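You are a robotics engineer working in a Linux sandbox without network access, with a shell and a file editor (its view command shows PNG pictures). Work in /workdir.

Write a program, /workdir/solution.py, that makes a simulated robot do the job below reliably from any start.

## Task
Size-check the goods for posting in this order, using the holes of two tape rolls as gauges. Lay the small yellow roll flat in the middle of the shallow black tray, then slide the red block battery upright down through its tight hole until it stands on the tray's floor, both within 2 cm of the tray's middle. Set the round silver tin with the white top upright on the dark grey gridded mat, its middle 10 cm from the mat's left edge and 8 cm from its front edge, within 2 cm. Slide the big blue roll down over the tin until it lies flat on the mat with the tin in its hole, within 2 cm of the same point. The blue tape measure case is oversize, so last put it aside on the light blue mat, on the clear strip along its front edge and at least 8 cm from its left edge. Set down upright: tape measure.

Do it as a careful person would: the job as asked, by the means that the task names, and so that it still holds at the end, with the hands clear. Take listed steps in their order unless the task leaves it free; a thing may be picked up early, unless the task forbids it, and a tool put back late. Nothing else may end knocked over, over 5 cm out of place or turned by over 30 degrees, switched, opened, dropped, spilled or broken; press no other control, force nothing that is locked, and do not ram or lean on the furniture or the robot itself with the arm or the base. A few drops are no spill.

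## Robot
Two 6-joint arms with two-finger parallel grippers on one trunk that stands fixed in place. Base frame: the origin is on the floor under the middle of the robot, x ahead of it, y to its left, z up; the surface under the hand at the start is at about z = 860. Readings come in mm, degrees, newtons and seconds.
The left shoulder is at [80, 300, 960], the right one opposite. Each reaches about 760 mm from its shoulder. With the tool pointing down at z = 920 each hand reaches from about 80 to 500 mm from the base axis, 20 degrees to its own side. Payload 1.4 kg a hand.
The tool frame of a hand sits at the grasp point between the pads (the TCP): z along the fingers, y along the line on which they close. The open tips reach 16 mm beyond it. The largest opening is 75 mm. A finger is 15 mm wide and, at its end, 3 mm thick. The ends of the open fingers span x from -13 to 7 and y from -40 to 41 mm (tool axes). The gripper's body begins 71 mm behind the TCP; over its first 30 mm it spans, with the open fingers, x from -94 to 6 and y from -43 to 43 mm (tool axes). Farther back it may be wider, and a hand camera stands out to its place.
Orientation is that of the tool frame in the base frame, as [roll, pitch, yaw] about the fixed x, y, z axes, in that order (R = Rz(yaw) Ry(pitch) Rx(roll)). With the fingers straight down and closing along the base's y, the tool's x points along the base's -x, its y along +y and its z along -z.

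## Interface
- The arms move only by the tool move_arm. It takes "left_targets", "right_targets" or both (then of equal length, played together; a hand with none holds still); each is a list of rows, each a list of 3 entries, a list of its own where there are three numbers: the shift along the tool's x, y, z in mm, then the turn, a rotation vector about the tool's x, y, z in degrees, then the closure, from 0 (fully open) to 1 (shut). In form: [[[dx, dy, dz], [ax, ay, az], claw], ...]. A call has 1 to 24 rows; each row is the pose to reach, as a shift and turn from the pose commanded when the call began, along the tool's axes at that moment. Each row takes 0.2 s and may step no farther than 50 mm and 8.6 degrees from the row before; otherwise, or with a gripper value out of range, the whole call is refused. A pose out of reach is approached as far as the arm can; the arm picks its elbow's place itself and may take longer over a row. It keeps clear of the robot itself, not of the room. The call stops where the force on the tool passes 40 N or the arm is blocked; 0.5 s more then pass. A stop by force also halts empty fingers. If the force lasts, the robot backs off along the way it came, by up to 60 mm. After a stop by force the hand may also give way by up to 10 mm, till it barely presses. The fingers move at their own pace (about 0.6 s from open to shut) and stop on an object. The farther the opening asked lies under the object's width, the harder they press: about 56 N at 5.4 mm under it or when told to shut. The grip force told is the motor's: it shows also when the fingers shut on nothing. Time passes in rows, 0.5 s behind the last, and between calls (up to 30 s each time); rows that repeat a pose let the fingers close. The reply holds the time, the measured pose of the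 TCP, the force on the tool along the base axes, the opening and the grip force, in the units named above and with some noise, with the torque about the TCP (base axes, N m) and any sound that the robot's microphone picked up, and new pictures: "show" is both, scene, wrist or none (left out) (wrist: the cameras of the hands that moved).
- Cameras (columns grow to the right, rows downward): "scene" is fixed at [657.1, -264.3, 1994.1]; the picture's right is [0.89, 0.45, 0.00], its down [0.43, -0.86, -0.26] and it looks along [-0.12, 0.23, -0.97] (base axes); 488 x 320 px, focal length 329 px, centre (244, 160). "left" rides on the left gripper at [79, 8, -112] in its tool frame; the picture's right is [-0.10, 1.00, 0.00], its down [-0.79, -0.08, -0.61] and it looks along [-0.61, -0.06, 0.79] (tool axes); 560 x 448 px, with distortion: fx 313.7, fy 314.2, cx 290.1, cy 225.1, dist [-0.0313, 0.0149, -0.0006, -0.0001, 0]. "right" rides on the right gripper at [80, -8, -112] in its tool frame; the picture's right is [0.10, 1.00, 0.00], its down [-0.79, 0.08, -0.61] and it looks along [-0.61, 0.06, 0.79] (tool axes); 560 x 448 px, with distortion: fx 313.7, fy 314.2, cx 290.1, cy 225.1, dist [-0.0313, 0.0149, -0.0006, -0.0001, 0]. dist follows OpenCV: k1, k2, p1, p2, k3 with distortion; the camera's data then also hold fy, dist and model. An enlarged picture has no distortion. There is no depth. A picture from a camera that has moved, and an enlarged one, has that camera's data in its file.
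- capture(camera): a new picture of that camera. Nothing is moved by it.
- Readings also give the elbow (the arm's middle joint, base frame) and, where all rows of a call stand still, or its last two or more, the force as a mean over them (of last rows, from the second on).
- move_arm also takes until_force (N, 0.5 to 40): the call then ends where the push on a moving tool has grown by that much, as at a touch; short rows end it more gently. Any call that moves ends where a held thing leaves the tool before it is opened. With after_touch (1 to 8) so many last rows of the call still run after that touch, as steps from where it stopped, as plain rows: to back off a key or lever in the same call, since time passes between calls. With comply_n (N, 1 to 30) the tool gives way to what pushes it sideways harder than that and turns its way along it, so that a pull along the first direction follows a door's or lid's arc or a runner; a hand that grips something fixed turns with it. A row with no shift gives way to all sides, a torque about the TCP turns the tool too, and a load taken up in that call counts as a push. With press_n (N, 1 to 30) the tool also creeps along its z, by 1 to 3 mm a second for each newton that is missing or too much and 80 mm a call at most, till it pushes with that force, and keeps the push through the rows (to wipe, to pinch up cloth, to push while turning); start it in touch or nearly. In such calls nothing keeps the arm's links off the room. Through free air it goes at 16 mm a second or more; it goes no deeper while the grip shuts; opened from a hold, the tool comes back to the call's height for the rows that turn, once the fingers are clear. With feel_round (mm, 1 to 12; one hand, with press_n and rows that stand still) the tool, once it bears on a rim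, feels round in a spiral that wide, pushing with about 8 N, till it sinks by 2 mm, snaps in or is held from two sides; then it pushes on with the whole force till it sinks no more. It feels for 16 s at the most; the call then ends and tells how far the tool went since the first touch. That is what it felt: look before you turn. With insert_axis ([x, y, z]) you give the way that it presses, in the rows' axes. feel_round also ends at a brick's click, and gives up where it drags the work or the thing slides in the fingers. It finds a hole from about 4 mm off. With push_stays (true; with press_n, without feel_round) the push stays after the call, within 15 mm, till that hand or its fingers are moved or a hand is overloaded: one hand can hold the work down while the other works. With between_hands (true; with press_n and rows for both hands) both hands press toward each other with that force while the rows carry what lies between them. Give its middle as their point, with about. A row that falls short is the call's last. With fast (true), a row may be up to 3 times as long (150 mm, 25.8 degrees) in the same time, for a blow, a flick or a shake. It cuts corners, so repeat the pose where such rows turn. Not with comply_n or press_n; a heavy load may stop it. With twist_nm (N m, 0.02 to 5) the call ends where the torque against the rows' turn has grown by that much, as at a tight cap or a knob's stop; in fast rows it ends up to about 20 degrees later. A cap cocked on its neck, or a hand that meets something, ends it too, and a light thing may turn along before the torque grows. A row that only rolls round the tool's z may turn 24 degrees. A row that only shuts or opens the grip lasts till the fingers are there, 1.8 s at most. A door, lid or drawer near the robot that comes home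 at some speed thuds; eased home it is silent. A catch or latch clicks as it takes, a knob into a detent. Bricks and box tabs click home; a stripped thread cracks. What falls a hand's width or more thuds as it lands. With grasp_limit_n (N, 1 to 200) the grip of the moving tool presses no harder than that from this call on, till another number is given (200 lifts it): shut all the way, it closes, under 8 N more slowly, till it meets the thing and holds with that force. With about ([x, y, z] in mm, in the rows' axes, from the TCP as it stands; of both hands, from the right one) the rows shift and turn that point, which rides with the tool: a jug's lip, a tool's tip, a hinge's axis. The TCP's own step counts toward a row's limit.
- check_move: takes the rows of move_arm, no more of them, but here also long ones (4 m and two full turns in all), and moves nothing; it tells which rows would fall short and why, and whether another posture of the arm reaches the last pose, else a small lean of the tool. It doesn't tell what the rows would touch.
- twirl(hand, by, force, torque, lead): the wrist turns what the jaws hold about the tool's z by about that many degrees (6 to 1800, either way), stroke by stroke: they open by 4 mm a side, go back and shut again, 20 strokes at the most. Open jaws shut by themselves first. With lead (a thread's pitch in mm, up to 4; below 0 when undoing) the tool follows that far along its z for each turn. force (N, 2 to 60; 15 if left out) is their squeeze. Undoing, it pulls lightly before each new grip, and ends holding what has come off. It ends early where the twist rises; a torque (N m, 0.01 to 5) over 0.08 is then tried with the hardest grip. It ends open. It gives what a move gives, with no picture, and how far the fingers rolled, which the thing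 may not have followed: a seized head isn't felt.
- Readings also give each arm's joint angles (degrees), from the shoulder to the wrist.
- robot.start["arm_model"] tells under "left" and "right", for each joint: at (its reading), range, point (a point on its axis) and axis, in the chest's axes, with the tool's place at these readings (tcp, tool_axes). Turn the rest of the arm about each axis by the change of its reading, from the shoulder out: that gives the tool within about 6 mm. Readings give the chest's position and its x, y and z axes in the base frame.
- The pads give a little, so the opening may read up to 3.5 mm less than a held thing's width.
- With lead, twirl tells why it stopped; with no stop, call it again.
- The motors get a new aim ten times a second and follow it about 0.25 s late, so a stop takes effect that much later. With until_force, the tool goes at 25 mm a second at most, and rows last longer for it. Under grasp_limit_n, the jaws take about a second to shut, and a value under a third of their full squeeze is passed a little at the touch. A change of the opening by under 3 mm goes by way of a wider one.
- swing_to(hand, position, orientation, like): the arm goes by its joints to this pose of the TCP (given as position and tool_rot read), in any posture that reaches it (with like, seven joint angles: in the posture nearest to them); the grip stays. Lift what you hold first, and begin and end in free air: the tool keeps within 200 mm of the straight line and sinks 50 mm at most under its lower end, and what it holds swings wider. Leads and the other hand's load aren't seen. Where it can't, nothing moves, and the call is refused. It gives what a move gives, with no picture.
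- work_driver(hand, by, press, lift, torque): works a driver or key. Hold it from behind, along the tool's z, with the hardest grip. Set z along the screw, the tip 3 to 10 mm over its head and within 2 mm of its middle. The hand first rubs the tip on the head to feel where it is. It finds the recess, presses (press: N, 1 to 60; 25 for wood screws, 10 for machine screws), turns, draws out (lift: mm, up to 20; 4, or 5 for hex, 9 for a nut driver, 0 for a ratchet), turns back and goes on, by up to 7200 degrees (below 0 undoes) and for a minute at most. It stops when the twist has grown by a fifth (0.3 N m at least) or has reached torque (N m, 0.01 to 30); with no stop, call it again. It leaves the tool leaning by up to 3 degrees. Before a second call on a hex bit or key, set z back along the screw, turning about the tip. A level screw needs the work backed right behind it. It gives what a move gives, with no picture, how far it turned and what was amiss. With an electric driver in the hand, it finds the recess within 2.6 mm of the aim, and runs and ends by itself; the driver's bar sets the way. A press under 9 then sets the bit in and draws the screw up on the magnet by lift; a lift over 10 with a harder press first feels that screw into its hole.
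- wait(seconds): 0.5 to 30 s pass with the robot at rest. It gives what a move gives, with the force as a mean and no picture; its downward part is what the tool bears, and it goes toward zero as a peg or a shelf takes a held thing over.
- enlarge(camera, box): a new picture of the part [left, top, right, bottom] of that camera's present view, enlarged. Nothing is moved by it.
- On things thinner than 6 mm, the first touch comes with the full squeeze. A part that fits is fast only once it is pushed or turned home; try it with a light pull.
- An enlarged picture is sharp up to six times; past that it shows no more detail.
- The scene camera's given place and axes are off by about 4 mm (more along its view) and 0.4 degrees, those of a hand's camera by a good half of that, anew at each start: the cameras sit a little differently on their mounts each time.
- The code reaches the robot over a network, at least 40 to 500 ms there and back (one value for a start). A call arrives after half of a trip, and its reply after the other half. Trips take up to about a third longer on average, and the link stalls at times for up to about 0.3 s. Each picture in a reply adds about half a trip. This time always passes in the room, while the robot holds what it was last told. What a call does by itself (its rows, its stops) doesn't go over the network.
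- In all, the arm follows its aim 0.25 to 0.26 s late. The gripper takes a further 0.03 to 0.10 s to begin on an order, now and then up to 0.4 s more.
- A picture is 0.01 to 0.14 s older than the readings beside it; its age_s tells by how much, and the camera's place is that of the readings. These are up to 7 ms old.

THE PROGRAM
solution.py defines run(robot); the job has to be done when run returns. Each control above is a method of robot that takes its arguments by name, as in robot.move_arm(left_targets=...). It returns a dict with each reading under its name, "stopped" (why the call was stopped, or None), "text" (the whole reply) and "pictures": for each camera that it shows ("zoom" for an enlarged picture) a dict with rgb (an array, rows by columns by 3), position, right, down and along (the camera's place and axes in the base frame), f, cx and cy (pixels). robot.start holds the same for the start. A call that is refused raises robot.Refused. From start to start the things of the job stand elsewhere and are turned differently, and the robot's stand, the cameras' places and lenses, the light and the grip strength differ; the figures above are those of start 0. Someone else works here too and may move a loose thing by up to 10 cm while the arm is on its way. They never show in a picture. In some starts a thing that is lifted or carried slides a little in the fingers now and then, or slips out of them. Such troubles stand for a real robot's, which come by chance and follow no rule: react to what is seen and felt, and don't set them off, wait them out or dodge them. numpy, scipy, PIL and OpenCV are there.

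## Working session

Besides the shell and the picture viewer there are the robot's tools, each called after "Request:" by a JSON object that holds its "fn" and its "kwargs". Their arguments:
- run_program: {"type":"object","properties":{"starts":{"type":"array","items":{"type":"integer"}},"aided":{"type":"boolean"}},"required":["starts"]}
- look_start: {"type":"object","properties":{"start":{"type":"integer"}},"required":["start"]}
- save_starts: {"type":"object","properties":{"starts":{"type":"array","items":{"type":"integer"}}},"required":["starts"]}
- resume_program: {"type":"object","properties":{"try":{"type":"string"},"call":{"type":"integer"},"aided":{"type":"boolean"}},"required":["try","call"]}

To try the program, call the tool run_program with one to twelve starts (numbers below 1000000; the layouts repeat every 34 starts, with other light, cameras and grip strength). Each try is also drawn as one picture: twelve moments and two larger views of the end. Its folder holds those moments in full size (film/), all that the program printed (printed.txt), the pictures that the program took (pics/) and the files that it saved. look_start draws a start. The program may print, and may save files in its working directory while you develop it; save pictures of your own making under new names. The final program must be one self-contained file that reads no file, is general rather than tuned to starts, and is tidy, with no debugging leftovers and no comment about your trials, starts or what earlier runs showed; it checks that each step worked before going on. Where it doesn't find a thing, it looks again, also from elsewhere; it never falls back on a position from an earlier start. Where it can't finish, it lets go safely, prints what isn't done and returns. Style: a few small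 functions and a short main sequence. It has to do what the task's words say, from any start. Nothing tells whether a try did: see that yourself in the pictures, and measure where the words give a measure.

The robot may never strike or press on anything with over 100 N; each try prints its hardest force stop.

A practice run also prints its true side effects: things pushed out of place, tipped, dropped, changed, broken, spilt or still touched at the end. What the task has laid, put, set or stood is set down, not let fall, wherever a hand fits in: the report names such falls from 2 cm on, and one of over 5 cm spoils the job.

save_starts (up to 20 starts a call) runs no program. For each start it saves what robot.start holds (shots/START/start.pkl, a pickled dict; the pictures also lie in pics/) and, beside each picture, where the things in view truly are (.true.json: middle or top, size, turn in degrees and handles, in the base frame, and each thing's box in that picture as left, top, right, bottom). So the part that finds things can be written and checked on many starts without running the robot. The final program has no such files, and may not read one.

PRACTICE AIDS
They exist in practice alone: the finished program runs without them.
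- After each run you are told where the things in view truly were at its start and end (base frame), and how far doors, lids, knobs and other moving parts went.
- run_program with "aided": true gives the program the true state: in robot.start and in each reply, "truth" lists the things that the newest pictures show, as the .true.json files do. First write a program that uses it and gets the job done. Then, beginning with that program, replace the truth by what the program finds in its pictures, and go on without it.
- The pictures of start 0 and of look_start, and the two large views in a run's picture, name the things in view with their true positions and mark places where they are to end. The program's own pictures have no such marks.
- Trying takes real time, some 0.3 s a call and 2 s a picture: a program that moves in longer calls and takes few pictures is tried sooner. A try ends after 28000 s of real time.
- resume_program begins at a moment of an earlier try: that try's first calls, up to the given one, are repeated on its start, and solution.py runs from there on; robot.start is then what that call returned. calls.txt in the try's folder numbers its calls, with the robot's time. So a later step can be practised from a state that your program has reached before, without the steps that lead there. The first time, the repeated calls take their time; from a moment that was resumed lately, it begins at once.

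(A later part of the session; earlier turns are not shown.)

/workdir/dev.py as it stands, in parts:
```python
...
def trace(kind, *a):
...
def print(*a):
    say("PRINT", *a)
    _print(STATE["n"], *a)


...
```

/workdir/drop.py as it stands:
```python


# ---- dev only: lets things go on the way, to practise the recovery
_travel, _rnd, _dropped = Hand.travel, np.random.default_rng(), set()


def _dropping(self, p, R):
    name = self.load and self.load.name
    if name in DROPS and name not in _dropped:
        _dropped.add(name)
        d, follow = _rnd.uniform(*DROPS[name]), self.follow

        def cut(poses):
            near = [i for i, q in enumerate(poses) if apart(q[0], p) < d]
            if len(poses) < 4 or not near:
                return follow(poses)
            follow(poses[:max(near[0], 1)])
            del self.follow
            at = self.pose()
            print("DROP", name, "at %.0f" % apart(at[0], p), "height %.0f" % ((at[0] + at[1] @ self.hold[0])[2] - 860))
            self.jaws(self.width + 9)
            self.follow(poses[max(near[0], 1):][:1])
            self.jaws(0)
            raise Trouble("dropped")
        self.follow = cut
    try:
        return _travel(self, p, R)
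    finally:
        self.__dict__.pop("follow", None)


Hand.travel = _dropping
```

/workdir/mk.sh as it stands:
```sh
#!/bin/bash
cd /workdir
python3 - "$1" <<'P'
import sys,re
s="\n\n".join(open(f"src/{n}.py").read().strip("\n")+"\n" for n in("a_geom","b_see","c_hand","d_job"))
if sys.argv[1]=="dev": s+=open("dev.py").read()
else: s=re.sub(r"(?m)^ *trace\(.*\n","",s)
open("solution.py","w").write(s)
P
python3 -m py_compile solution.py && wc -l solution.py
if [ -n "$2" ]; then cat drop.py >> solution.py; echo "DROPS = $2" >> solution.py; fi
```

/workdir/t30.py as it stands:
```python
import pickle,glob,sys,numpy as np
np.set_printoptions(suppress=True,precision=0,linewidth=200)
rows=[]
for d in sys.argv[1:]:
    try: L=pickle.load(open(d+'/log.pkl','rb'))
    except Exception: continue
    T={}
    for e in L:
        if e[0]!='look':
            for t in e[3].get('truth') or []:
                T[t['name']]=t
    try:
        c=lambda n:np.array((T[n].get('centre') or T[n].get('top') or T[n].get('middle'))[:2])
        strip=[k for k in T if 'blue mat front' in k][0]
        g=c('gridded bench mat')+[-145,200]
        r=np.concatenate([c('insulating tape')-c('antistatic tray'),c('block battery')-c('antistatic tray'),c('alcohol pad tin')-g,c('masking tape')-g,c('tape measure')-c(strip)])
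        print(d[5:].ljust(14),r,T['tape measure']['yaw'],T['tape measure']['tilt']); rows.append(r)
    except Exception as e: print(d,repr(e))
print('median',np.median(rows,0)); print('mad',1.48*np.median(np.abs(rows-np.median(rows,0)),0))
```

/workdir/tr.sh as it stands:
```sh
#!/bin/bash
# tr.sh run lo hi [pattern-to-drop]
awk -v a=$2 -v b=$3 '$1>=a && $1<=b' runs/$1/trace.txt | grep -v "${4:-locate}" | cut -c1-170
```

View /workdir/v/a.png

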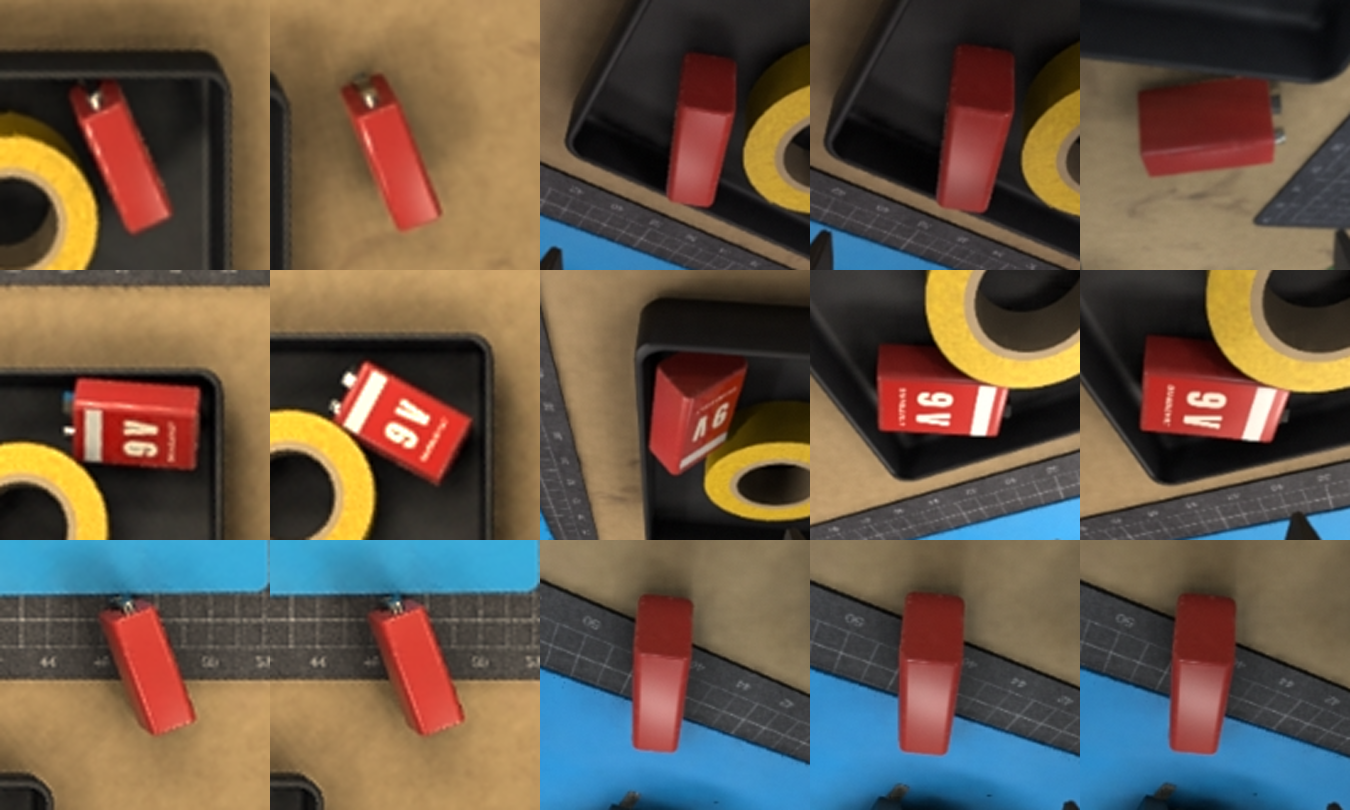

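```bash
cd /workdir; cat > t33.py <<'E'
import glob,re,collections
C=collections.Counter(); n=0
for d in sorted(glob.glob('runs/*/trace.txt')):
    if d[5:8] in('018','020'): continue
    n+=1; cur=None; out=[]
    for l in open(d):
        m=re.match(r' *\d+ plan (.*?) \[',l)
        if m: cur=m.group(1)
        if 'STOP' in l and 'None' not in l[:20]: out.append((cur,l[:5].strip(),l[10:60].strip()))
        if 'PRINT' in l and 'where it was' in l: C['moved '+l.split('the ')[1].split(' does')[0]]+=1
    if out: print(d[5:-10],out)
print(n,C)
E
python3 t33.py | cut -c1-260
```

```text
008_start0 [('tin', '88', 'stopped in row 8 (left hand): the held thing left'), ('tape measure', '172', 'stopped in row 11 (right hand): the held thing lef')]
011_start14 [('battery', '309', 'stopped in row 4 (right hand): the arm was blocked'), ('battery', '325', 'stopped in row 1 (right hand): the force on the to'), ('yellow roll', '382', 'stopped in row 2 (right hand): the arm was blocked')]
011_start5 [('tin', '128', 'stopped in row 12 (left hand): the held thing left')]
011_start8 [('blue roll', '164', 'stopped in row 1 (left hand): the force on the too')]
012_start5 [('blue roll', '140', 'stopped in row 1 (left hand): the held thing left')]
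013_start15 [('tape measure', '243', 'stopped in row 18 (right hand): the held thing lef')]
013_start20 [('tape measure', '251', 'stopped in row 1 (right hand): the held thing left')]
017_start20 [('blue roll', '190', 'stopped in row 1 (left hand): the held thing left'), ('blue roll', '217', 'stopped in row 1 (left hand): the held thing left')]
017_start53 [('tin', '147', 'stopped in row 10 (left hand): the held thing left'), ('blue roll', '306', 'stopped in row 14 (left hand): the held thing left')]
41 Counter({'moved tape measure is not where it was\n': 8, 'moved yellow roll is not where it was\n': 6, 'moved tin': 6, 'moved tape measure': 6, 'moved tin is not where it was\n': 4, 'moved blue roll': 1, 'moved battery': 1})
```

```bash
cd /workdir; ./mk.sh dev
```

```text
1218 solution.py
```

Request:
{"fn": "run_program", "kwargs": {"starts": [39,41,42,45,46,48,49,50,51,52,54,55], "aided": true}}

```text
start 39: the program ran to its end; ended at 405 s after 209 calls; force stops 0; side effects: none; picture: runs/021_start39/film.png
truly, at the start (base frame, mm): insulating tape middle [532.0, -158.0, 869.0], turned -97.0 degrees; antistatic tray top [480.0, -10.0, 863.0], turned -90.0 degrees; block battery middle [442.0, -141.0, 884.0], turned -67.0 degrees; alcohol pad tin middle [483.0, 346.0, 871.0], turned -163.0 degrees; gridded bench mat middle [794.0, 63.0, 861.0], turned -90.0 degrees; masking tape middle [505.0, 195.0, 872.0], turned -6.0 degrees; tape measure middle [494.0, -372.0, 893.0], turned 113.0 degrees; blue mat front top [627.0, -25.0, 864.0], turned -90.0 degrees; fine screwdriver middle [571.0, -376.0, 865.0], turned 92.0 degrees; fine screwdriver middle [588.0, -380.0, 865.0], turned 90.0 degrees; fine screwdriver middle [605.0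, -384.0, 865.0], turned 88.0 degrees; supply lead plug middle [638.0, 400.0, 863.0], turned -90.0 degrees; solder reel middle [642.0, -405.0, 873.0], turned -90.0 degrees; green test board middle [685.0, -335.0, 865.0], turned -86.0 degrees; antistatic tray middle [480.0, -10.0, 871.0], turned -90.0 degrees; reset lever middle [670.0, 129.0, 894.0], turned to -0.0 degrees (shut 0.0, open 22.0)
truly, at the end (base frame, mm): insulating tape middle [483.0, -8.0, 873.0], turned -94.0 degrees; antistatic tray top [480.0, -10.0, 863.0], turned -90.0 degrees; block battery middle [486.0, -6.0, 888.0], turned -55.0 degrees; alcohol pad tin middle [651.0, 262.0, 873.0], turned -174.0 degrees; gridded bench mat middle [794.0, 63.0, 861.0], turned -90.0 degrees; masking tape middle [649.0, 268.0, 874.0], turned 20.0 degrees; tape measure middle [633.0, -122.0, 897.0], turned -108.0 degrees; blue mat front top [627.0, -25.0, 864.0], turned -90.0 degrees; cleaning cloth middle [418.0, 768.0, 861.0], its own corners [[332.0, 843.0, 861.0], [343.0, 686.0, 861.0], [500.0, 695.0, 861.0], [489.0, 852.0, 861.0]], 100% lying open
truly, parts that move: reset lever turns from 0 (shut) to 22 (open) degrees: -0 at the start, -0 to -0 on the way, -0 at the end; disc hub turns from 0 (shut) to 360 (open) degrees: -0 at the start, -0 to -0 on the way, 0 at the end; fan rotor turns from 0 (shut) to 360 (open) degrees: 0 at the start, 0 to 0 on the way, 0 at the end; fan push switch slides from 0 (shut) to 3 (open) mm: -0 at the start, -0 to -0 on the way, -0 at the end
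209 all things are in place
calls 209 clock 397.2 cpu 80

start 41: the program ran to its end; ended at 364 s after 215 calls; force stops 0; side effects: none; picture: runs/021_start41/film.png
truly, at the start (base frame, mm): insulating tape middle [475.0, -101.0, 869.0], turned -176.0 degrees; antistatic tray top [480.0, 40.0, 863.0], turned -90.0 degrees; block battery middle [499.0, -252.0, 884.0], turned 87.0 degrees; alcohol pad tin middle [469.0, 406.0, 871.0], turned -103.0 degrees; gridded bench mat middle [794.0, 113.0, 861.0], turned -90.0 degrees; masking tape middle [490.0, 247.0, 872.0], turned 148.0 degrees; tape measure middle [485.0, -362.0, 893.0], turned -45.0 degrees; blue mat front top [627.0, 25.0, 864.0], turned -90.0 degrees; fine screwdriver middle [571.0, -326.0, 865.0], turned 92.0 degrees; fine screwdriver middle [588.0, -330.0, 865.0], turned 90.0 degrees; fine screwdriver middle [605.0, -334.0, 865.0], turned 88.0 degrees; solder reel middle [642.0, -355.0, 873.0], turned -90.0 degrees; antistatic tray middle [480.0, 40.0, 871.0], turned -90.0 degrees; supply lead plug middle [638.0, 450.0, 863.0], turned -90.0 degrees; green test board middle [685.0, -285.0, 865.0], turned -86.0 degrees; four-port controller board middle [676.0, 126.0, 882.0], turned -90.0 degrees
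truly, at the end (base frame, mm): insulating tape middle [482.0, 44.0, 873.0], turned -177.0 degrees; antistatic tray top [480.0, 40.0, 863.0], turned -90.0 degrees; block battery middle [483.0, 46.0, 888.0], turned 130.0 degrees; alcohol pad tin middle [651.0, 313.0, 873.0], turned -117.0 degrees; gridded bench mat middle [794.0, 113.0, 861.0], turned -90.0 degrees; masking tape middle [650.0, 317.0, 874.0], turned 155.0 degrees; tape measure middle [633.0, -76.0, 897.0], turned 61.0 degrees; blue mat front top [627.0, 25.0, 864.0], turned -90.0 degrees; cleaning cloth middle [418.0, 818.0, 861.0], its own corners [[332.0, 893.0, 861.0], [343.0, 736.0, 861.0], [500.0, 745.0, 861.0], [489.0, 902.0, 861.0]], 100% lying open
truly, parts that move: disc hub turns from 0 (shut) to 360 (open) degrees: -0 at the start, -0 to -0 on the way, 0 at the end; reset lever turns from 0 (shut) to 22 (open) degrees: -0 at the start, -0 to -0 on the way, -0 at the end; fan push switch slides from 0 (shut) to 3 (open) mm: -0 at the start, -0 to -0 on the way, -0 at the end; fan rotor turns from 0 (shut) to 360 (open) degrees: 0 at the start, 0 to 0 on the way, 0 at the end
133 the blue roll does not seem to be where it was
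215 all things are in place
calls 215 clock 362.0 cpu 92

start 42: the program ran to its end; ended at 345 s after 210 calls; force stops 0; side effects: none; picture: runs/021_start42/film.png
truly, at the start (base frame, mm): insulating tape middle [527.0, -187.0, 869.0], turned -104.0 degrees; antistatic tray top [480.0, -60.0, 863.0], turned -90.0 degrees; block battery middle [416.0, -296.0, 884.0], turned -135.0 degrees; alcohol pad tin middle [506.0, 282.0, 871.0], turned 5.0 degrees; gridded bench mat middle [794.0, 13.0, 861.0], turned -90.0 degrees; masking tape middle [496.0, 109.0, 872.0], turned 171.0 degrees; tape measure middle [505.0, -298.0, 893.0], turned 45.0 degrees; blue mat front top [627.0, -75.0, 864.0], turned -90.0 degrees; fine screwdriver middle [571.0, -426.0, 865.0], turned 92.0 degrees; fine screwdriver middle [588.0, -430.0, 865.0], turned 90.0 degrees; antistatic tray middle [480.0, -60.0, 871.0], turned -90.0 degrees; fine screwdriver middle [605.0, -434.0, 865.0], turned 88.0 degrees; green test board middle [685.0, -385.0, 865.0], turned -86.0 degrees; solder reel middle [642.0, -455.0, 873.0], turned -90.0 degrees; antistatic brush middle [590.0, 570.0, 868.0], turned 0.0 degrees; card loader board middle [690.0, -113.0, 882.0], turned -88.0 degrees
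truly, at the end (base frame, mm): insulating tape middle [480.0, -59.0, 873.0], turned -163.0 degrees; antistatic tray top [480.0, -60.0, 863.0], turned -90.0 degrees; block battery middle [481.0, -59.0, 888.0], turned -62.0 degrees; alcohol pad tin middle [645.0, 212.0, 873.0], turned -36.0 degrees; gridded bench mat middle [795.0, 13.0, 861.0], turned -90.0 degrees; masking tape middle [644.0, 209.0, 874.0], turned -175.0 degrees; tape measure middle [632.0, -162.0, 897.0], turned 65.0 degrees; blue mat front top [628.0, -75.0, 864.0], turned -90.0 degrees; cleaning cloth middle [418.0, 718.0, 861.0], its own corners [[332.0, 793.0, 861.0], [343.0, 636.0, 861.0], [500.0, 645.0, 861.0], [489.0, 802.0, 861.0]], 100% lying open
truly, parts that move: disc hub turns from 0 (shut) to 360 (open) degrees: -0 at the start, -0 to -0 on the way, -0 at the end; fan push switch slides from 0 (shut) to 3 (open) mm: -0 at the start, -0 to -0 on the way, -0 at the end; reset lever turns from 0 (shut) to 22 (open) degrees: -0 at the start, -0 to -0 on the way, -0 at the end; fan rotor turns from 0 (shut) to 360 (open) degrees: 0 at the start, 0 to 0 on the way, 0 at the end
99 the left arm was stopped: stopped in row 15 (left hand): the held thing left the tool; the commanded pose is now the measured one
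210 all things are in place
calls 210 clock 343.5 cpu 91

start 45: the program ran to its end; ended at 466 s after 258 calls; force stops 0; side effects: none; picture: runs/021_start45/film.png
truly, at the start (base frame, mm): insulating tape middle [543.0, -105.0, 869.0], turned 45.0 degrees; antistatic tray top [530.0, 40.0, 863.0], turned -90.0 degrees; block battery middle [580.0, -187.0, 884.0], turned -173.0 degrees; alcohol pad tin middle [549.0, 390.0, 871.0], turned -45.0 degrees; gridded bench mat middle [844.0, 113.0, 861.0], turned -90.0 degrees; masking tape middle [517.0, 201.0, 872.0], turned -87.0 degrees; tape measure middle [516.0, -372.0, 893.0], turned 166.0 degrees; blue mat front top [677.0, 25.0, 864.0], turned -90.0 degrees; fine screwdriver middle [621.0, -326.0, 865.0], turned 92.0 degrees; fine screwdriver middle [638.0, -330.0, 865.0], turned 90.0 degrees; fine screwdriver middle [655.0, -334.0, 865.0], turned 88.0 degrees; antistatic tray middle [530.0, 40.0, 871.0], turned -90.0 degrees; solder reel middle [692.0, -355.0, 873.0], turned -90.0 degrees; supply lead plug middle [688.0, 450.0, 863.0], turned -90.0 degrees; green test board middle [735.0, -285.0, 865.0], turned -86.0 degrees; four-port controller board middle [726.0, 126.0, 882.0], turned -90.0 degrees
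truly, at the end (base frame, mm): insulating tape middle [535.0, 44.0, 873.0], turned 40.0 degrees; antistatic tray top [530.0, 40.0, 863.0], turned -90.0 degrees; block battery middle [537.0, 46.0, 888.0], turned -144.0 degrees; alcohol pad tin middle [703.0, 314.0, 873.0], turned -59.0 degrees; gridded bench mat middle [844.0, 113.0, 861.0], turned -90.0 degrees; masking tape middle [706.0, 319.0, 874.0], turned -63.0 degrees; tape measure middle [680.0, -71.0, 897.0], turned -129.0 degrees; blue mat front top [677.0, 25.0, 864.0], turned -90.0 degrees; cleaning cloth middle [468.0, 818.0, 861.0], its own corners [[382.0, 893.0, 861.0], [393.0, 736.0, 861.0], [550.0, 745.0, 861.0], [539.0, 902.0, 861.0]], 100% lying open
truly, parts that move: disc hub turns from 0 (shut) to 360 (open) degrees: -0 at the start, -0 to -0 on the way, -0 at the end; reset lever turns from 0 (shut) to 22 (open) degrees: -0 at the start, -0 to -0 on the way, -0 at the end; fan push switch slides from 0 (shut) to 3 (open) mm: -0 at the start, -0 to -0 on the way, -0 at the end; fan rotor turns from 0 (shut) to 360 (open) degrees: 0 at the start, 0 to 0 on the way, 0 at the end; voltage dial turns from 0 (shut) to 240 (open) degrees: 0 at the start, 0 to 0 on the way, 0 at the end; bench supply power switch turns from -12 (shut) to 12 (open) degrees: -12 at the start, -12 to -12 on the way, -12 at the end
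123 the tin does not seem to be where it was
258 all things are in place
calls 258 clock 460.4 cpu 101

start 46: the program ran to its end; ended at 527 s after 292 calls; force stops 0; side effects: none; picture: runs/021_start46/film.png
truly, at the start (base frame, mm): insulating tape middle [497.0, -145.0, 869.0], turned 95.0 degrees; antistatic tray top [480.0, -10.0, 863.0], turned -90.0 degrees; block battery middle [445.0, -226.0, 884.0], turned 6.0 degrees; alcohol pad tin middle [468.0, 282.0, 871.0], turned 171.0 degrees; gridded bench mat middle [794.0, 63.0, 861.0], turned -90.0 degrees; masking tape middle [480.0, 180.0, 872.0], turned -90.0 degrees; tape measure middle [509.0, -336.0, 893.0], turned -8.0 degrees; blue mat front top [627.0, -25.0, 864.0], turned -90.0 degrees; fine screwdriver middle [571.0, -376.0, 865.0], turned 92.0 degrees; fine screwdriver middle [588.0, -380.0, 865.0], turned 90.0 degrees; fine screwdriver middle [605.0, -384.0, 865.0], turned 88.0 degrees; supply lead plug middle [638.0, 400.0, 863.0], turned -90.0 degrees; solder reel middle [642.0, -405.0, 873.0], turned -90.0 degrees; antistatic tray middle [480.0, -10.0, 871.0], turned -90.0 degrees; four-port controller board middle [676.0, 76.0, 882.0], turned -90.0 degrees; antistatic brush middle [590.0, 620.0, 868.0], turned 0.0 degrees
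truly, at the end (base frame, mm): insulating tape middle [481.0, -8.0, 873.0], turned 81.0 degrees; block battery middle [482.0, -8.0, 888.0], turned 34.0 degrees; alcohol pad tin middle [648.0, 266.0, 873.0], turned 147.0 degrees; gridded bench mat middle [794.0, 63.0, 861.0], turned -90.0 degrees; masking tape middle [643.0, 262.0, 874.0], turned -72.0 degrees; tape measure middle [634.0, -126.0, 898.0], turned 67.0 degrees; blue mat front top [627.0, -25.0, 864.0], turned -90.0 degrees; cleaning cloth middle [418.0, 768.0, 861.0], its own corners [[332.0, 843.0, 861.0], [343.0, 686.0, 861.0], [500.0, 695.0, 861.0], [489.0, 852.0, 861.0]], 100% lying open
truly, parts that move: disc hub turns from 0 (shut) to 360 (open) degrees: -0 at the start, -0 to -0 on the way, -0 at the end; fan push switch slides from 0 (shut) to 3 (open) mm: -0 at the start, -0 to -0 on the way, -0 at the end; fan rotor turns from 0 (shut) to 360 (open) degrees: 0 at the start, 0 to 0 on the way, 0 at the end; reset lever turns from 0 (shut) to 22 (open) degrees: -0 at the start, -0 to -0 on the way, -0 at the end
113 the left arm was stopped: stopped in row 11 (left hand): the held thing left the tool; the commanded pose is now the measured one
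141 the left arm was stopped: stopped in row 2 (left hand): the held thing left the tool; the commanded pose is now the measured one
201 the left arm was stopped: stopped in row 1 (left hand): the held thing left the tool; the commanded pose is now the measured one
292 all things are in place
calls 292 clock 521.9 cpu 124

start 48: the program ran to its end; ended at 311 s after 226 calls; force stops 0; side effects: none; picture: runs/021_start48/film.png
truly, at the start (base frame, mm): insulating tape middle [479.0, -197.0, 869.0], turned -76.0 degrees; antistatic tray top [480.0, -60.0, 863.0], turned -90.0 degrees; block battery middle [550.0, -339.0, 884.0], turned 10.0 degrees; alcohol pad tin middle [481.0, 246.0, 871.0], turned 32.0 degrees; gridded bench mat middle [794.0, 13.0, 861.0], turned -90.0 degrees; masking tape middle [491.0, 104.0, 872.0], turned 172.0 degrees; tape measure middle [474.0, -339.0, 893.0], turned -179.0 degrees; blue mat front top [627.0, -75.0, 864.0], turned -90.0 degrees; supply lead plug middle [638.0, 350.0, 863.0], turned -90.0 degrees; antistatic tray middle [480.0, -60.0, 871.0], turned -90.0 degrees; fine screwdriver middle [571.0, -426.0, 865.0], turned 92.0 degrees; fine screwdriver middle [588.0, -430.0, 865.0], turned 90.0 degrees; antistatic brush middle [590.0, 570.0, 868.0], turned 0.0 degrees; fine screwdriver middle [605.0, -434.0, 865.0], turned 88.0 degrees; supply lead middle [716.0, 449.0, 863.0]; reset lever middle [670.0, 79.0, 894.0], turned to -0.0 degrees (shut 0.0, open 22.0)
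truly, at the end (base frame, mm): insulating tape middle [480.0, -59.0, 873.0], turned -74.0 degrees; antistatic tray top [480.0, -60.0, 863.0], turned -90.0 degrees; block battery middle [481.0, -58.0, 888.0], turned 29.0 degrees; alcohol pad tin middle [647.0, 215.0, 873.0], turned 31.0 degrees; gridded bench mat middle [794.0, 13.0, 861.0], turned -90.0 degrees; masking tape middle [646.0, 218.0, 874.0], turned -173.0 degrees; tape measure middle [632.0, -172.0, 897.0], turned -108.0 degrees; blue mat front top [627.0, -75.0, 864.0], turned -90.0 degrees; cleaning cloth middle [418.0, 718.0, 861.0], its own corners [[332.0, 793.0, 861.0], [343.0, 636.0, 861.0], [500.0, 645.0, 861.0], [489.0, 802.0, 861.0]], 100% lying open; antistatic brush middle [590.0, 570.0, 868.0], turned 0.0 degrees
truly, parts that move: reset lever turns from 0 (shut) to 22 (open) degrees: -0 at the start, -0 to -0 on the way, -0 at the end; disc hub turns from 0 (shut) to 360 (open) degrees: -0 at the start, -0 to -0 on the way, -0 at the end; fan rotor turns from 0 (shut) to 360 (open) degrees: 0 at the start, 0 to 0 on the way, 0 at the end; fan push switch slides from 0 (shut) to 3 (open) mm: -0 at the start, -0 to -0 on the way, -0 at the end
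226 all things are in place
calls 226 clock 310.1 cpu 86

start 49: the program ran to its end; ended at 320 s after 185 calls; force stops 0; side effects: none; picture: runs/021_start49/film.png
truly, at the start (base frame, mm): insulating tape middle [491.0, -178.0, 869.0], turned -58.0 degrees; antistatic tray top [480.0, -10.0, 863.0], turned -90.0 degrees; block battery middle [520.0, -262.0, 884.0], turned -177.0 degrees; alcohol pad tin middle [462.0, 319.0, 871.0], turned -160.0 degrees; gridded bench mat middle [794.0, 63.0, 861.0], turned -90.0 degrees; masking tape middle [465.0, 158.0, 872.0], turned -8.0 degrees; tape measure middle [445.0, -334.0, 893.0], turned -51.0 degrees; blue mat front top [627.0, -25.0, 864.0], turned -90.0 degrees; fine screwdriver middle [571.0, -376.0, 865.0], turned 92.0 degrees; fine screwdriver middle [588.0, -380.0, 865.0], turned 90.0 degrees; fine screwdriver middle [605.0, -384.0, 865.0], turned 88.0 degrees; antistatic tray middle [480.0, -10.0, 871.0], turned -90.0 degrees; four-port controller board middle [676.0, 76.0, 882.0], turned -90.0 degrees; solder reel middle [642.0, -405.0, 873.0], turned -90.0 degrees; antistatic brush middle [590.0, 620.0, 868.0], turned 0.0 degrees; supply lead middle [716.0, 499.0, 863.0]
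truly, at the end (base frame, mm): insulating tape middle [484.0, -11.0, 873.0], turned -56.0 degrees; antistatic tray top [480.0, -10.0, 863.0], turned -90.0 degrees; alcohol pad tin middle [647.0, 264.0, 873.0], turned -166.0 degrees; gridded bench mat middle [794.0, 63.0, 861.0], turned -90.0 degrees; masking tape middle [647.0, 269.0, 874.0], turned 3.0 degrees; tape measure middle [634.0, -130.0, 897.0], turned 67.0 degrees; blue mat front top [627.0, -25.0, 864.0], turned -90.0 degrees; cleaning cloth middle [418.0, 768.0, 861.0], its own corners [[332.0, 843.0, 861.0], [343.0, 686.0, 861.0], [500.0, 695.0, 861.0], [489.0, 852.0, 861.0]], 100% lying open
truly, parts that move: disc hub turns from 0 (shut) to 360 (open) degrees: -0 at the start, -0 to -0 on the way, -0 at the end; fan push switch slides from 0 (shut) to 3 (open) mm: -0 at the start, -0 to -0 on the way, -0 at the end; reset lever turns from 0 (shut) to 22 (open) degrees: -0 at the start, -0 to -0 on the way, -0 at the end; fan rotor turns from 0 (shut) to 360 (open) degrees: 0 at the start, 0 to 0 on the way, 0 at the end
185 all things are in place
calls 185 clock 317.7 cpu 82

start 50: the program ran to its end; ended at 365 s after 202 calls; force stops 0; side effects: none; picture: runs/021_start50/film.png
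truly, at the start (base frame, mm): insulating tape middle [484.0, -142.0, 869.0], turned 101.0 degrees; antistatic tray top [480.0, -10.0, 863.0], turned -90.0 degrees; block battery middle [428.0, -254.0, 884.0], turned -81.0 degrees; alcohol pad tin middle [520.0, 337.0, 871.0], turned 170.0 degrees; gridded bench mat middle [794.0, 63.0, 861.0], turned -90.0 degrees; masking tape middle [498.0, 152.0, 872.0], turned -99.0 degrees; tape measure middle [498.0, -306.0, 893.0], turned -4.0 degrees; blue mat front top [627.0, -25.0, 864.0], turned -90.0 degrees; supply lead plug middle [638.0, 400.0, 863.0], turned -90.0 degrees; fine screwdriver middle [571.0, -376.0, 865.0], turned 92.0 degrees; fine screwdriver middle [588.0, -380.0, 865.0], turned 90.0 degrees; fine screwdriver middle [605.0, -384.0, 865.0], turned 88.0 degrees; antistatic tray middle [480.0, -10.0, 871.0], turned -90.0 degrees; four-port controller board middle [676.0, 76.0, 882.0], turned -90.0 degrees; solder reel middle [642.0, -405.0, 873.0], turned -90.0 degrees; supply lead middle [716.0, 499.0, 863.0]
truly, at the end (base frame, mm): insulating tape middle [478.0, -7.0, 873.0], turned 70.0 degrees; antistatic tray top [481.0, -10.0, 863.0], turned -90.0 degrees; block battery middle [479.0, -6.0, 888.0], turned -56.0 degrees; alcohol pad tin middle [649.0, 264.0, 873.0], turned 162.0 degrees; gridded bench mat middle [794.0, 63.0, 861.0], turned -90.0 degrees; masking tape middle [649.0, 269.0, 874.0], turned -86.0 degrees; tape measure middle [629.0, -138.0, 897.0], turned 66.0 degrees; blue mat front top [627.0, -25.0, 864.0], turned -90.0 degrees
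truly, parts that move: disc hub turns from 0 (shut) to 360 (open) degrees: -0 at the start, -0 to -0 on the way, -0 at the end; fan rotor turns from 0 (shut) to 360 (open) degrees: 0 at the start, 0 to 0 on the way, 0 at the end; fan push switch slides from 0 (shut) to 3 (open) mm: -0 at the start, -0 to -0 on the way, -0 at the end; reset lever turns from 0 (shut) to 22 (open) degrees: -0 at the start, -0 to -0 on the way, -0 at the end
202 all things are in place
calls 202 clock 359.6 cpu 79

start 51: the program ran to its end; ended at 383 s after 208 calls; force stops 0; side effects: none; picture: runs/021_start51/film.png
truly, at the start (base frame, mm): insulating tape middle [496.0, -199.0, 869.0], turned 53.0 degrees; antistatic tray top [480.0, -60.0, 863.0], turned -90.0 degrees; block battery middle [419.0, -250.0, 884.0], turned 102.0 degrees; alcohol pad tin middle [494.0, 251.0, 871.0], turned 103.0 degrees; gridded bench mat middle [794.0, 13.0, 861.0], turned -90.0 degrees; masking tape middle [496.0, 102.0, 872.0], turned 83.0 degrees; tape measure middle [478.0, -377.0, 893.0], turned -58.0 degrees; blue mat front top [627.0, -75.0, 864.0], turned -90.0 degrees; supply lead plug middle [638.0, 350.0, 863.0], turned -90.0 degrees; antistatic tray middle [480.0, -60.0, 871.0], turned -90.0 degrees; fine screwdriver middle [571.0, -426.0, 865.0], turned 92.0 degrees; fine screwdriver middle [588.0, -430.0, 865.0], turned 90.0 degrees; antistatic brush middle [590.0, 570.0, 868.0], turned 0.0 degrees; fine screwdriver middle [605.0, -434.0, 865.0], turned 88.0 degrees; reset lever middle [670.0, 79.0, 894.0], turned to -0.0 degrees (shut 0.0, open 22.0); supply lead middle [716.0, 449.0, 863.0]
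truly, at the end (base frame, mm): insulating tape middle [481.0, -61.0, 873.0], turned 55.0 degrees; antistatic tray top [480.0, -60.0, 863.0], turned -90.0 degrees; block battery middle [482.0, -61.0, 888.0], turned 119.0 degrees; alcohol pad tin middle [650.0, 209.0, 873.0], turned 100.0 degrees; gridded bench mat middle [794.0, 13.0, 861.0], turned -90.0 degrees; masking tape middle [651.0, 213.0, 874.0], turned 110.0 degrees; tape measure middle [631.0, -177.0, 897.0], turned 67.0 degrees; blue mat front top [627.0, -75.0, 864.0], turned -90.0 degrees
truly, parts that move: reset lever turns from 0 (shut) to 22 (open) degrees: -0 at the start, -0 to -0 on the way, -0 at the end; disc hub turns from 0 (shut) to 360 (open) degrees: -0 at the start, -0 to -0 on the way, -0 at the end; fan push switch slides from 0 (shut) to 3 (open) mm: -0 at the start, -0 to -0 on the way, -0 at the end; fan rotor turns from 0 (shut) to 360 (open) degrees: 0 at the start, 0 to 0 on the way, 0 at the end
208 all things are in place
calls 208 clock 377.8 cpu 82

start 52: the program ran to its end; ended at 348 s after 194 calls; force stops 0; side effects: none; picture: runs/021_start52/film.png
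truly, at the start (base frame, mm): insulating tape middle [473.0, -124.0, 869.0], turned 28.0 degrees; antistatic tray top [480.0, 40.0, 863.0], turned -90.0 degrees; block battery middle [522.0, -229.0, 884.0], turned -173.0 degrees; alcohol pad tin middle [466.0, 391.0, 871.0], turned 147.0 degrees; gridded bench mat middle [794.0, 113.0, 861.0], turned -90.0 degrees; masking tape middle [489.0, 222.0, 872.0], turned -136.0 degrees; tape measure middle [506.0, -361.0, 893.0], turned -81.0 degrees; blue mat front top [627.0, 25.0, 864.0], turned -90.0 degrees; fine screwdriver middle [571.0, -326.0, 865.0], turned 92.0 degrees; fine screwdriver middle [588.0, -330.0, 865.0], turned 90.0 degrees; fine screwdriver middle [605.0, -334.0, 865.0], turned 88.0 degrees; solder reel middle [642.0, -355.0, 873.0], turned -90.0 degrees; antistatic tray middle [480.0, 40.0, 871.0], turned -90.0 degrees; supply lead plug middle [638.0, 450.0, 863.0], turned -90.0 degrees; green test board middle [685.0, -285.0, 865.0], turned -86.0 degrees; four-port controller board middle [676.0, 126.0, 882.0], turned -90.0 degrees
truly, at the end (base frame, mm): insulating tape middle [483.0, 42.0, 873.0], turned 29.0 degrees; antistatic tray top [480.0, 40.0, 863.0], turned -90.0 degrees; block battery middle [484.0, 43.0, 888.0], turned -142.0 degrees; alcohol pad tin middle [648.0, 312.0, 873.0], turned 136.0 degrees; gridded bench mat middle [794.0, 113.0, 861.0], turned -90.0 degrees; masking tape middle [644.0, 316.0, 874.0], turned -126.0 degrees; tape measure middle [630.0, -79.0, 897.0], turned 62.0 degrees; blue mat front top [627.0, 26.0, 864.0], turned -90.0 degrees
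truly, parts that move: disc hub turns from 0 (shut) to 360 (open) degrees: -0 at the start, -0 to -0 on the way, -0 at the end; reset lever turns from 0 (shut) to 22 (open) degrees: -0 at the start, -0 to -0 on the way, -0 at the end; fan push switch slides from 0 (shut) to 3 (open) mm: -0 at the start, -0 to -0 on the way, -0 at the end; fan rotor turns from 0 (shut) to 360 (open) degrees: 0 at the start, 0 to 0 on the way, 0 at the end
194 all things are in place
calls 194 clock 344.5 cpu 82

start 54: the program ran to its end; ended at 371 s after 206 calls; force stops 0; side effects: none; picture: runs/021_start54/film.png
truly, at the start (base frame, mm): insulating tape middle [476.0, -175.0, 869.0], turned -45.0 degrees; antistatic tray top [480.0, -10.0, 863.0], turned -90.0 degrees; block battery middle [520.0, -266.0, 884.0], turned 46.0 degrees; alcohol pad tin middle [472.0, 349.0, 871.0], turned -99.0 degrees; gridded bench mat middle [794.0, 63.0, 861.0], turned -90.0 degrees; masking tape middle [454.0, 151.0, 872.0], turned -175.0 degrees; tape measure middle [485.0, -331.0, 893.0], turned -156.0 degrees; blue mat front top [627.0, -25.0, 864.0], turned -90.0 degrees; fine screwdriver middle [571.0, -376.0, 865.0], turned 92.0 degrees; fine screwdriver middle [588.0, -380.0, 865.0], turned 90.0 degrees; fine screwdriver middle [605.0, -384.0, 865.0], turned 88.0 degrees; supply lead plug middle [638.0, 400.0, 863.0], turned -90.0 degrees; solder reel middle [642.0, -405.0, 873.0], turned -90.0 degrees; green test board middle [685.0, -335.0, 865.0], turned -86.0 degrees; antistatic tray middle [480.0, -10.0, 871.0], turned -90.0 degrees; four-port controller board middle [676.0, 76.0, 882.0], turned -90.0 degrees
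truly, at the end (base frame, mm): insulating tape middle [483.0, -6.0, 873.0], turned -41.0 degrees; antistatic tray top [480.0, -10.0, 863.0], turned -90.0 degrees; block battery middle [485.0, -5.0, 888.0], turned 33.0 degrees; alcohol pad tin middle [650.0, 262.0, 873.0], turned -109.0 degrees; gridded bench mat middle [794.0, 63.0, 861.0], turned -90.0 degrees; masking tape middle [652.0, 266.0, 874.0], turned -159.0 degrees; tape measure middle [635.0, -121.0, 898.0], turned -109.0 degrees; blue mat front top [627.0, -25.0, 864.0], turned -90.0 degrees
truly, parts that move: disc hub turns from 0 (shut) to 360 (open) degrees: -0 at the start, -0 to -0 on the way, -0 at the end; fan push switch slides from 0 (shut) to 3 (open) mm: -0 at the start, -0 to -0 on the way, -0 at the end; reset lever turns from 0 (shut) to 22 (open) degrees: -0 at the start, -0 to -0 on the way, -0 at the end; fan rotor turns from 0 (shut) to 360 (open) degrees: 0 at the start, 0 to 0 on the way, 0 at the end
206 all things are in place
calls 206 clock 366.7 cpu 81

start 55: the program ran to its end; ended at 341 s after 205 calls; force stops 0; side effects: none; picture: runs/021_start55/film.png
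truly, at the start (base frame, mm): insulating tape middle [507.0, -173.0, 869.0], turned -94.0 degrees; antistatic tray top [480.0, -10.0, 863.0], turned -90.0 degrees; block battery middle [402.0, -301.0, 884.0], turned 173.0 degrees; alcohol pad tin middle [506.0, 294.0, 871.0], turned 175.0 degrees; gridded bench mat middle [794.0, 63.0, 861.0], turned -90.0 degrees; masking tape middle [480.0, 180.0, 872.0], turned -90.0 degrees; tape measure middle [462.0, -287.0, 893.0], turned 94.0 degrees; blue mat front top [627.0, -25.0, 864.0], turned -90.0 degrees; supply lead plug middle [638.0, 400.0, 863.0], turned -90.0 degrees; fine screwdriver middle [571.0, -376.0, 865.0], turned 92.0 degrees; fine screwdriver middle [588.0, -380.0, 865.0], turned 90.0 degrees; fine screwdriver middle [605.0, -384.0, 865.0], turned 88.0 degrees; antistatic tray middle [480.0, -10.0, 871.0], turned -90.0 degrees; reset lever middle [670.0, 129.0, 894.0], turned to -0.0 degrees (shut 0.0, open 22.0); four-port controller board middle [676.0, 76.0, 882.0], turned -90.0 degrees; solder reel middle [642.0, -405.0, 873.0], turned -90.0 degrees
truly, at the end (base frame, mm): insulating tape middle [479.0, -8.0, 873.0], turned -90.0 degrees; antistatic tray top [480.0, -10.0, 863.0], turned -90.0 degrees; block battery middle [479.0, -7.0, 888.0], turned -143.0 degrees; alcohol pad tin middle [654.0, 262.0, 873.0], turned 127.0 degrees; gridded bench mat middle [794.0, 63.0, 861.0], turned -90.0 degrees; masking tape middle [652.0, 266.0, 874.0], turned -65.0 degrees; tape measure middle [632.0, -135.0, 897.0], turned 57.0 degrees; blue mat front top [627.0, -25.0, 864.0], turned -90.0 degrees
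truly, parts that move: reset lever turns from 0 (shut) to 22 (open) degrees: -0 at the start, -0 to -0 on the way, -0 at the end; disc hub turns from 0 (shut) to 360 (open) degrees: -0 at the start, -0 to -0 on the way, -0 at the end; fan rotor turns from 0 (shut) to 360 (open) degrees: 0 at the start, 0 to 0 on the way, 0 at the end; fan push switch slides from 0 (shut) to 3 (open) mm: -0 at the start, -0 to -0 on the way, -0 at the end
205 all things are in place
calls 205 clock 338.0 cpu 84
```

```bash
cd /workdir; python3 t30.py runs/021*; for r in 50 55 42; do n=$(grep "plan tape" runs/021_start$r/trace.txt | tail -1 | awk '{print $1}'); ./tr.sh 021_start$r $n 999 "locate\|look \|    at" | tail -12; echo; done
```

```text
021_start39    [  3.   2.   6.   4.   2.  -1.   0.   5.   6. -97.] -108.0 1
021_start41    [   2.    4.    3.    6.    2.    0.    1.    4.    6. -101.] 61.0 1
021_start42    [  0.   1.   1.   1.  -5.  -1.  -6.  -4.   4. -87.] 65.0 1
021_start45    [  5.   4.   7.   6.   4.   1.   7.   6.   3. -96.] -129.0 1
021_start46    [   1.    2.    2.    2.   -1.    3.   -6.   -1.    7. -101.] 67.0 1
021_start48    [  0.   1.   1.   2.  -2.   2.  -3.   5.   5. -97.] -108.0 1
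021_start49    [   4.   -1.    6.    1.   -2.    1.   -2.    6.    7. -105.] 67.0 1
021_start50    [  -3.    3.   -2.    4.    0.    1.    0.    6.    2. -113.] 66.0 0
021_start51    [   1.   -1.    2.   -1.    1.   -4.    2.    0.    4. -102.] 67.0 1
021_start52    [   3.    2.    4.    3.   -1.   -1.   -5.    3.    3. -105.] 62.0 1
021_start54    [  3.   4.   5.   5.   1.  -1.   3.   3.   8. -96.] -109.0 2
021_start55    [  -1.    2.   -1.    3.    5.   -1.    3.    3.    5. -110.] 57.0 1
median [   2.    2.    2.    3.    0.   -0.    0.    4.    5. -101.]
mad [2. 1. 3. 2. 2. 1. 4. 3. 2. 6.]
 169 find blue roll 0.99 [653.3 264.2 862. ] -4 map-true [ 4.3 -4.8  0. ] yaw -86.0 tilt 0
 169 plan tape measure [(93.0, 'r', 60, -3), (96.0, 'r', 55, -3), (106.0, 'r', 50, -3)]
 172 find tape measure 0.66 [ 506.5 -316.8  860. ] -5 map-true [  8.5 -10.8   0. ] yaw -4.0 tilt 1
 174 find tape measure 0.60 [ 500.6 -317.5  860. ] -7 map-true [  2.6 -11.5   0. ] yaw -4.0 tilt 1
 178   load foot [ 503.7 -314.5  858.3] map-true [  5.7 -10.5  -1.7] tilt 0
 178 hold [34.6  0.  28.7] up [-49.4   0.  -29. ] width 31.9
 179 travel bulge 0 foot height 22
 181   load foot [ 643.6 -135.3  880.8] map-true [10.6 -0.3 16.8] tilt 4
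 187 down 15.2 5.0
 202 find tape measure 0.87 [ 634.8 -148.2  864. ] 66 map-true [  5.8 -10.2   0. ] yaw 66.0 tilt 0
 202 PRINT all things are in place

 175 find blue roll 1.00 [653.8 273.6 862. ] 12 map-true [1.8 7.6 0. ] yaw -65.0 tilt 0
 175 plan tape measure [(118.0, 'r', 45, -269), (146.0, 'r', 50, -269), (154.0, 'r', 40, -269)]
 179 find tape measure 0.67 [ 463.8 -277.2  860. ] 91 map-true [1.8 9.8 0. ] yaw 94.0 tilt 1
 181 find tape measure 0.66 [ 464.1 -280.9  860. ] 92 map-true [2.1 6.1 0. ] yaw 94.0 tilt 1
 185   load foot [ 462.  -276.5  854.3] map-true [ 1.  10.5 -5.7] tilt 0
 185 hold [25.5  0.  33.9] up [-40.8   0.  -40.2] width 31.4
 186 travel bulge 0 foot height 22
 188   load foot [ 620.7 -120.4  866.2] map-true [-0.3 17.6  1.2] tilt 4
 191 down 0.0 2.0
 205 find tape measure 0.86 [ 631.4 -128.4  864. ] 58 map-true [-0.6  6.6  0. ] yaw 57.0 tilt 1
 205 PRINT all things are in place

 179 find tin 1.00 [651.1 202.  862. ] -9 map-true [  6.1 -10.    0. ] yaw -36.0 tilt 0
 179 plan tape measure [(93.0, 'r', 60, 45), (98.0, 'r', 55, 45), (104.0, 'r', 50, 45)]
 182 find tape measure 0.59 [ 511.2 -305.3  860. ] 46 map-true [ 6.2 -7.3  0. ] yaw 45.0 tilt 1
 184 find tape measure 0.64 [ 510.  -306.4  860. ] 48 map-true [ 5.  -8.4  0. ] yaw 45.0 tilt 1
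 188   load foot [ 510.8 -306.9  859. ] map-true [ 5.8 -8.9 -1. ] tilt 0
 188 hold [35.8  0.  27.9] up [-49.8   0.  -28.4] width 31.6
 190 travel bulge 0 foot height 22
 192   load foot [ 635.1 -178.   878.5] map-true [  4.1 -11.    1.5] tilt 1
 199 down -0.1 6.0
 210 find tape measure 0.81 [ 638.3 -170.8  864. ] 65 map-true [ 6.3 -8.8  0. ] yaw 65.0 tilt 1
 210 PRINT all things are in place
```

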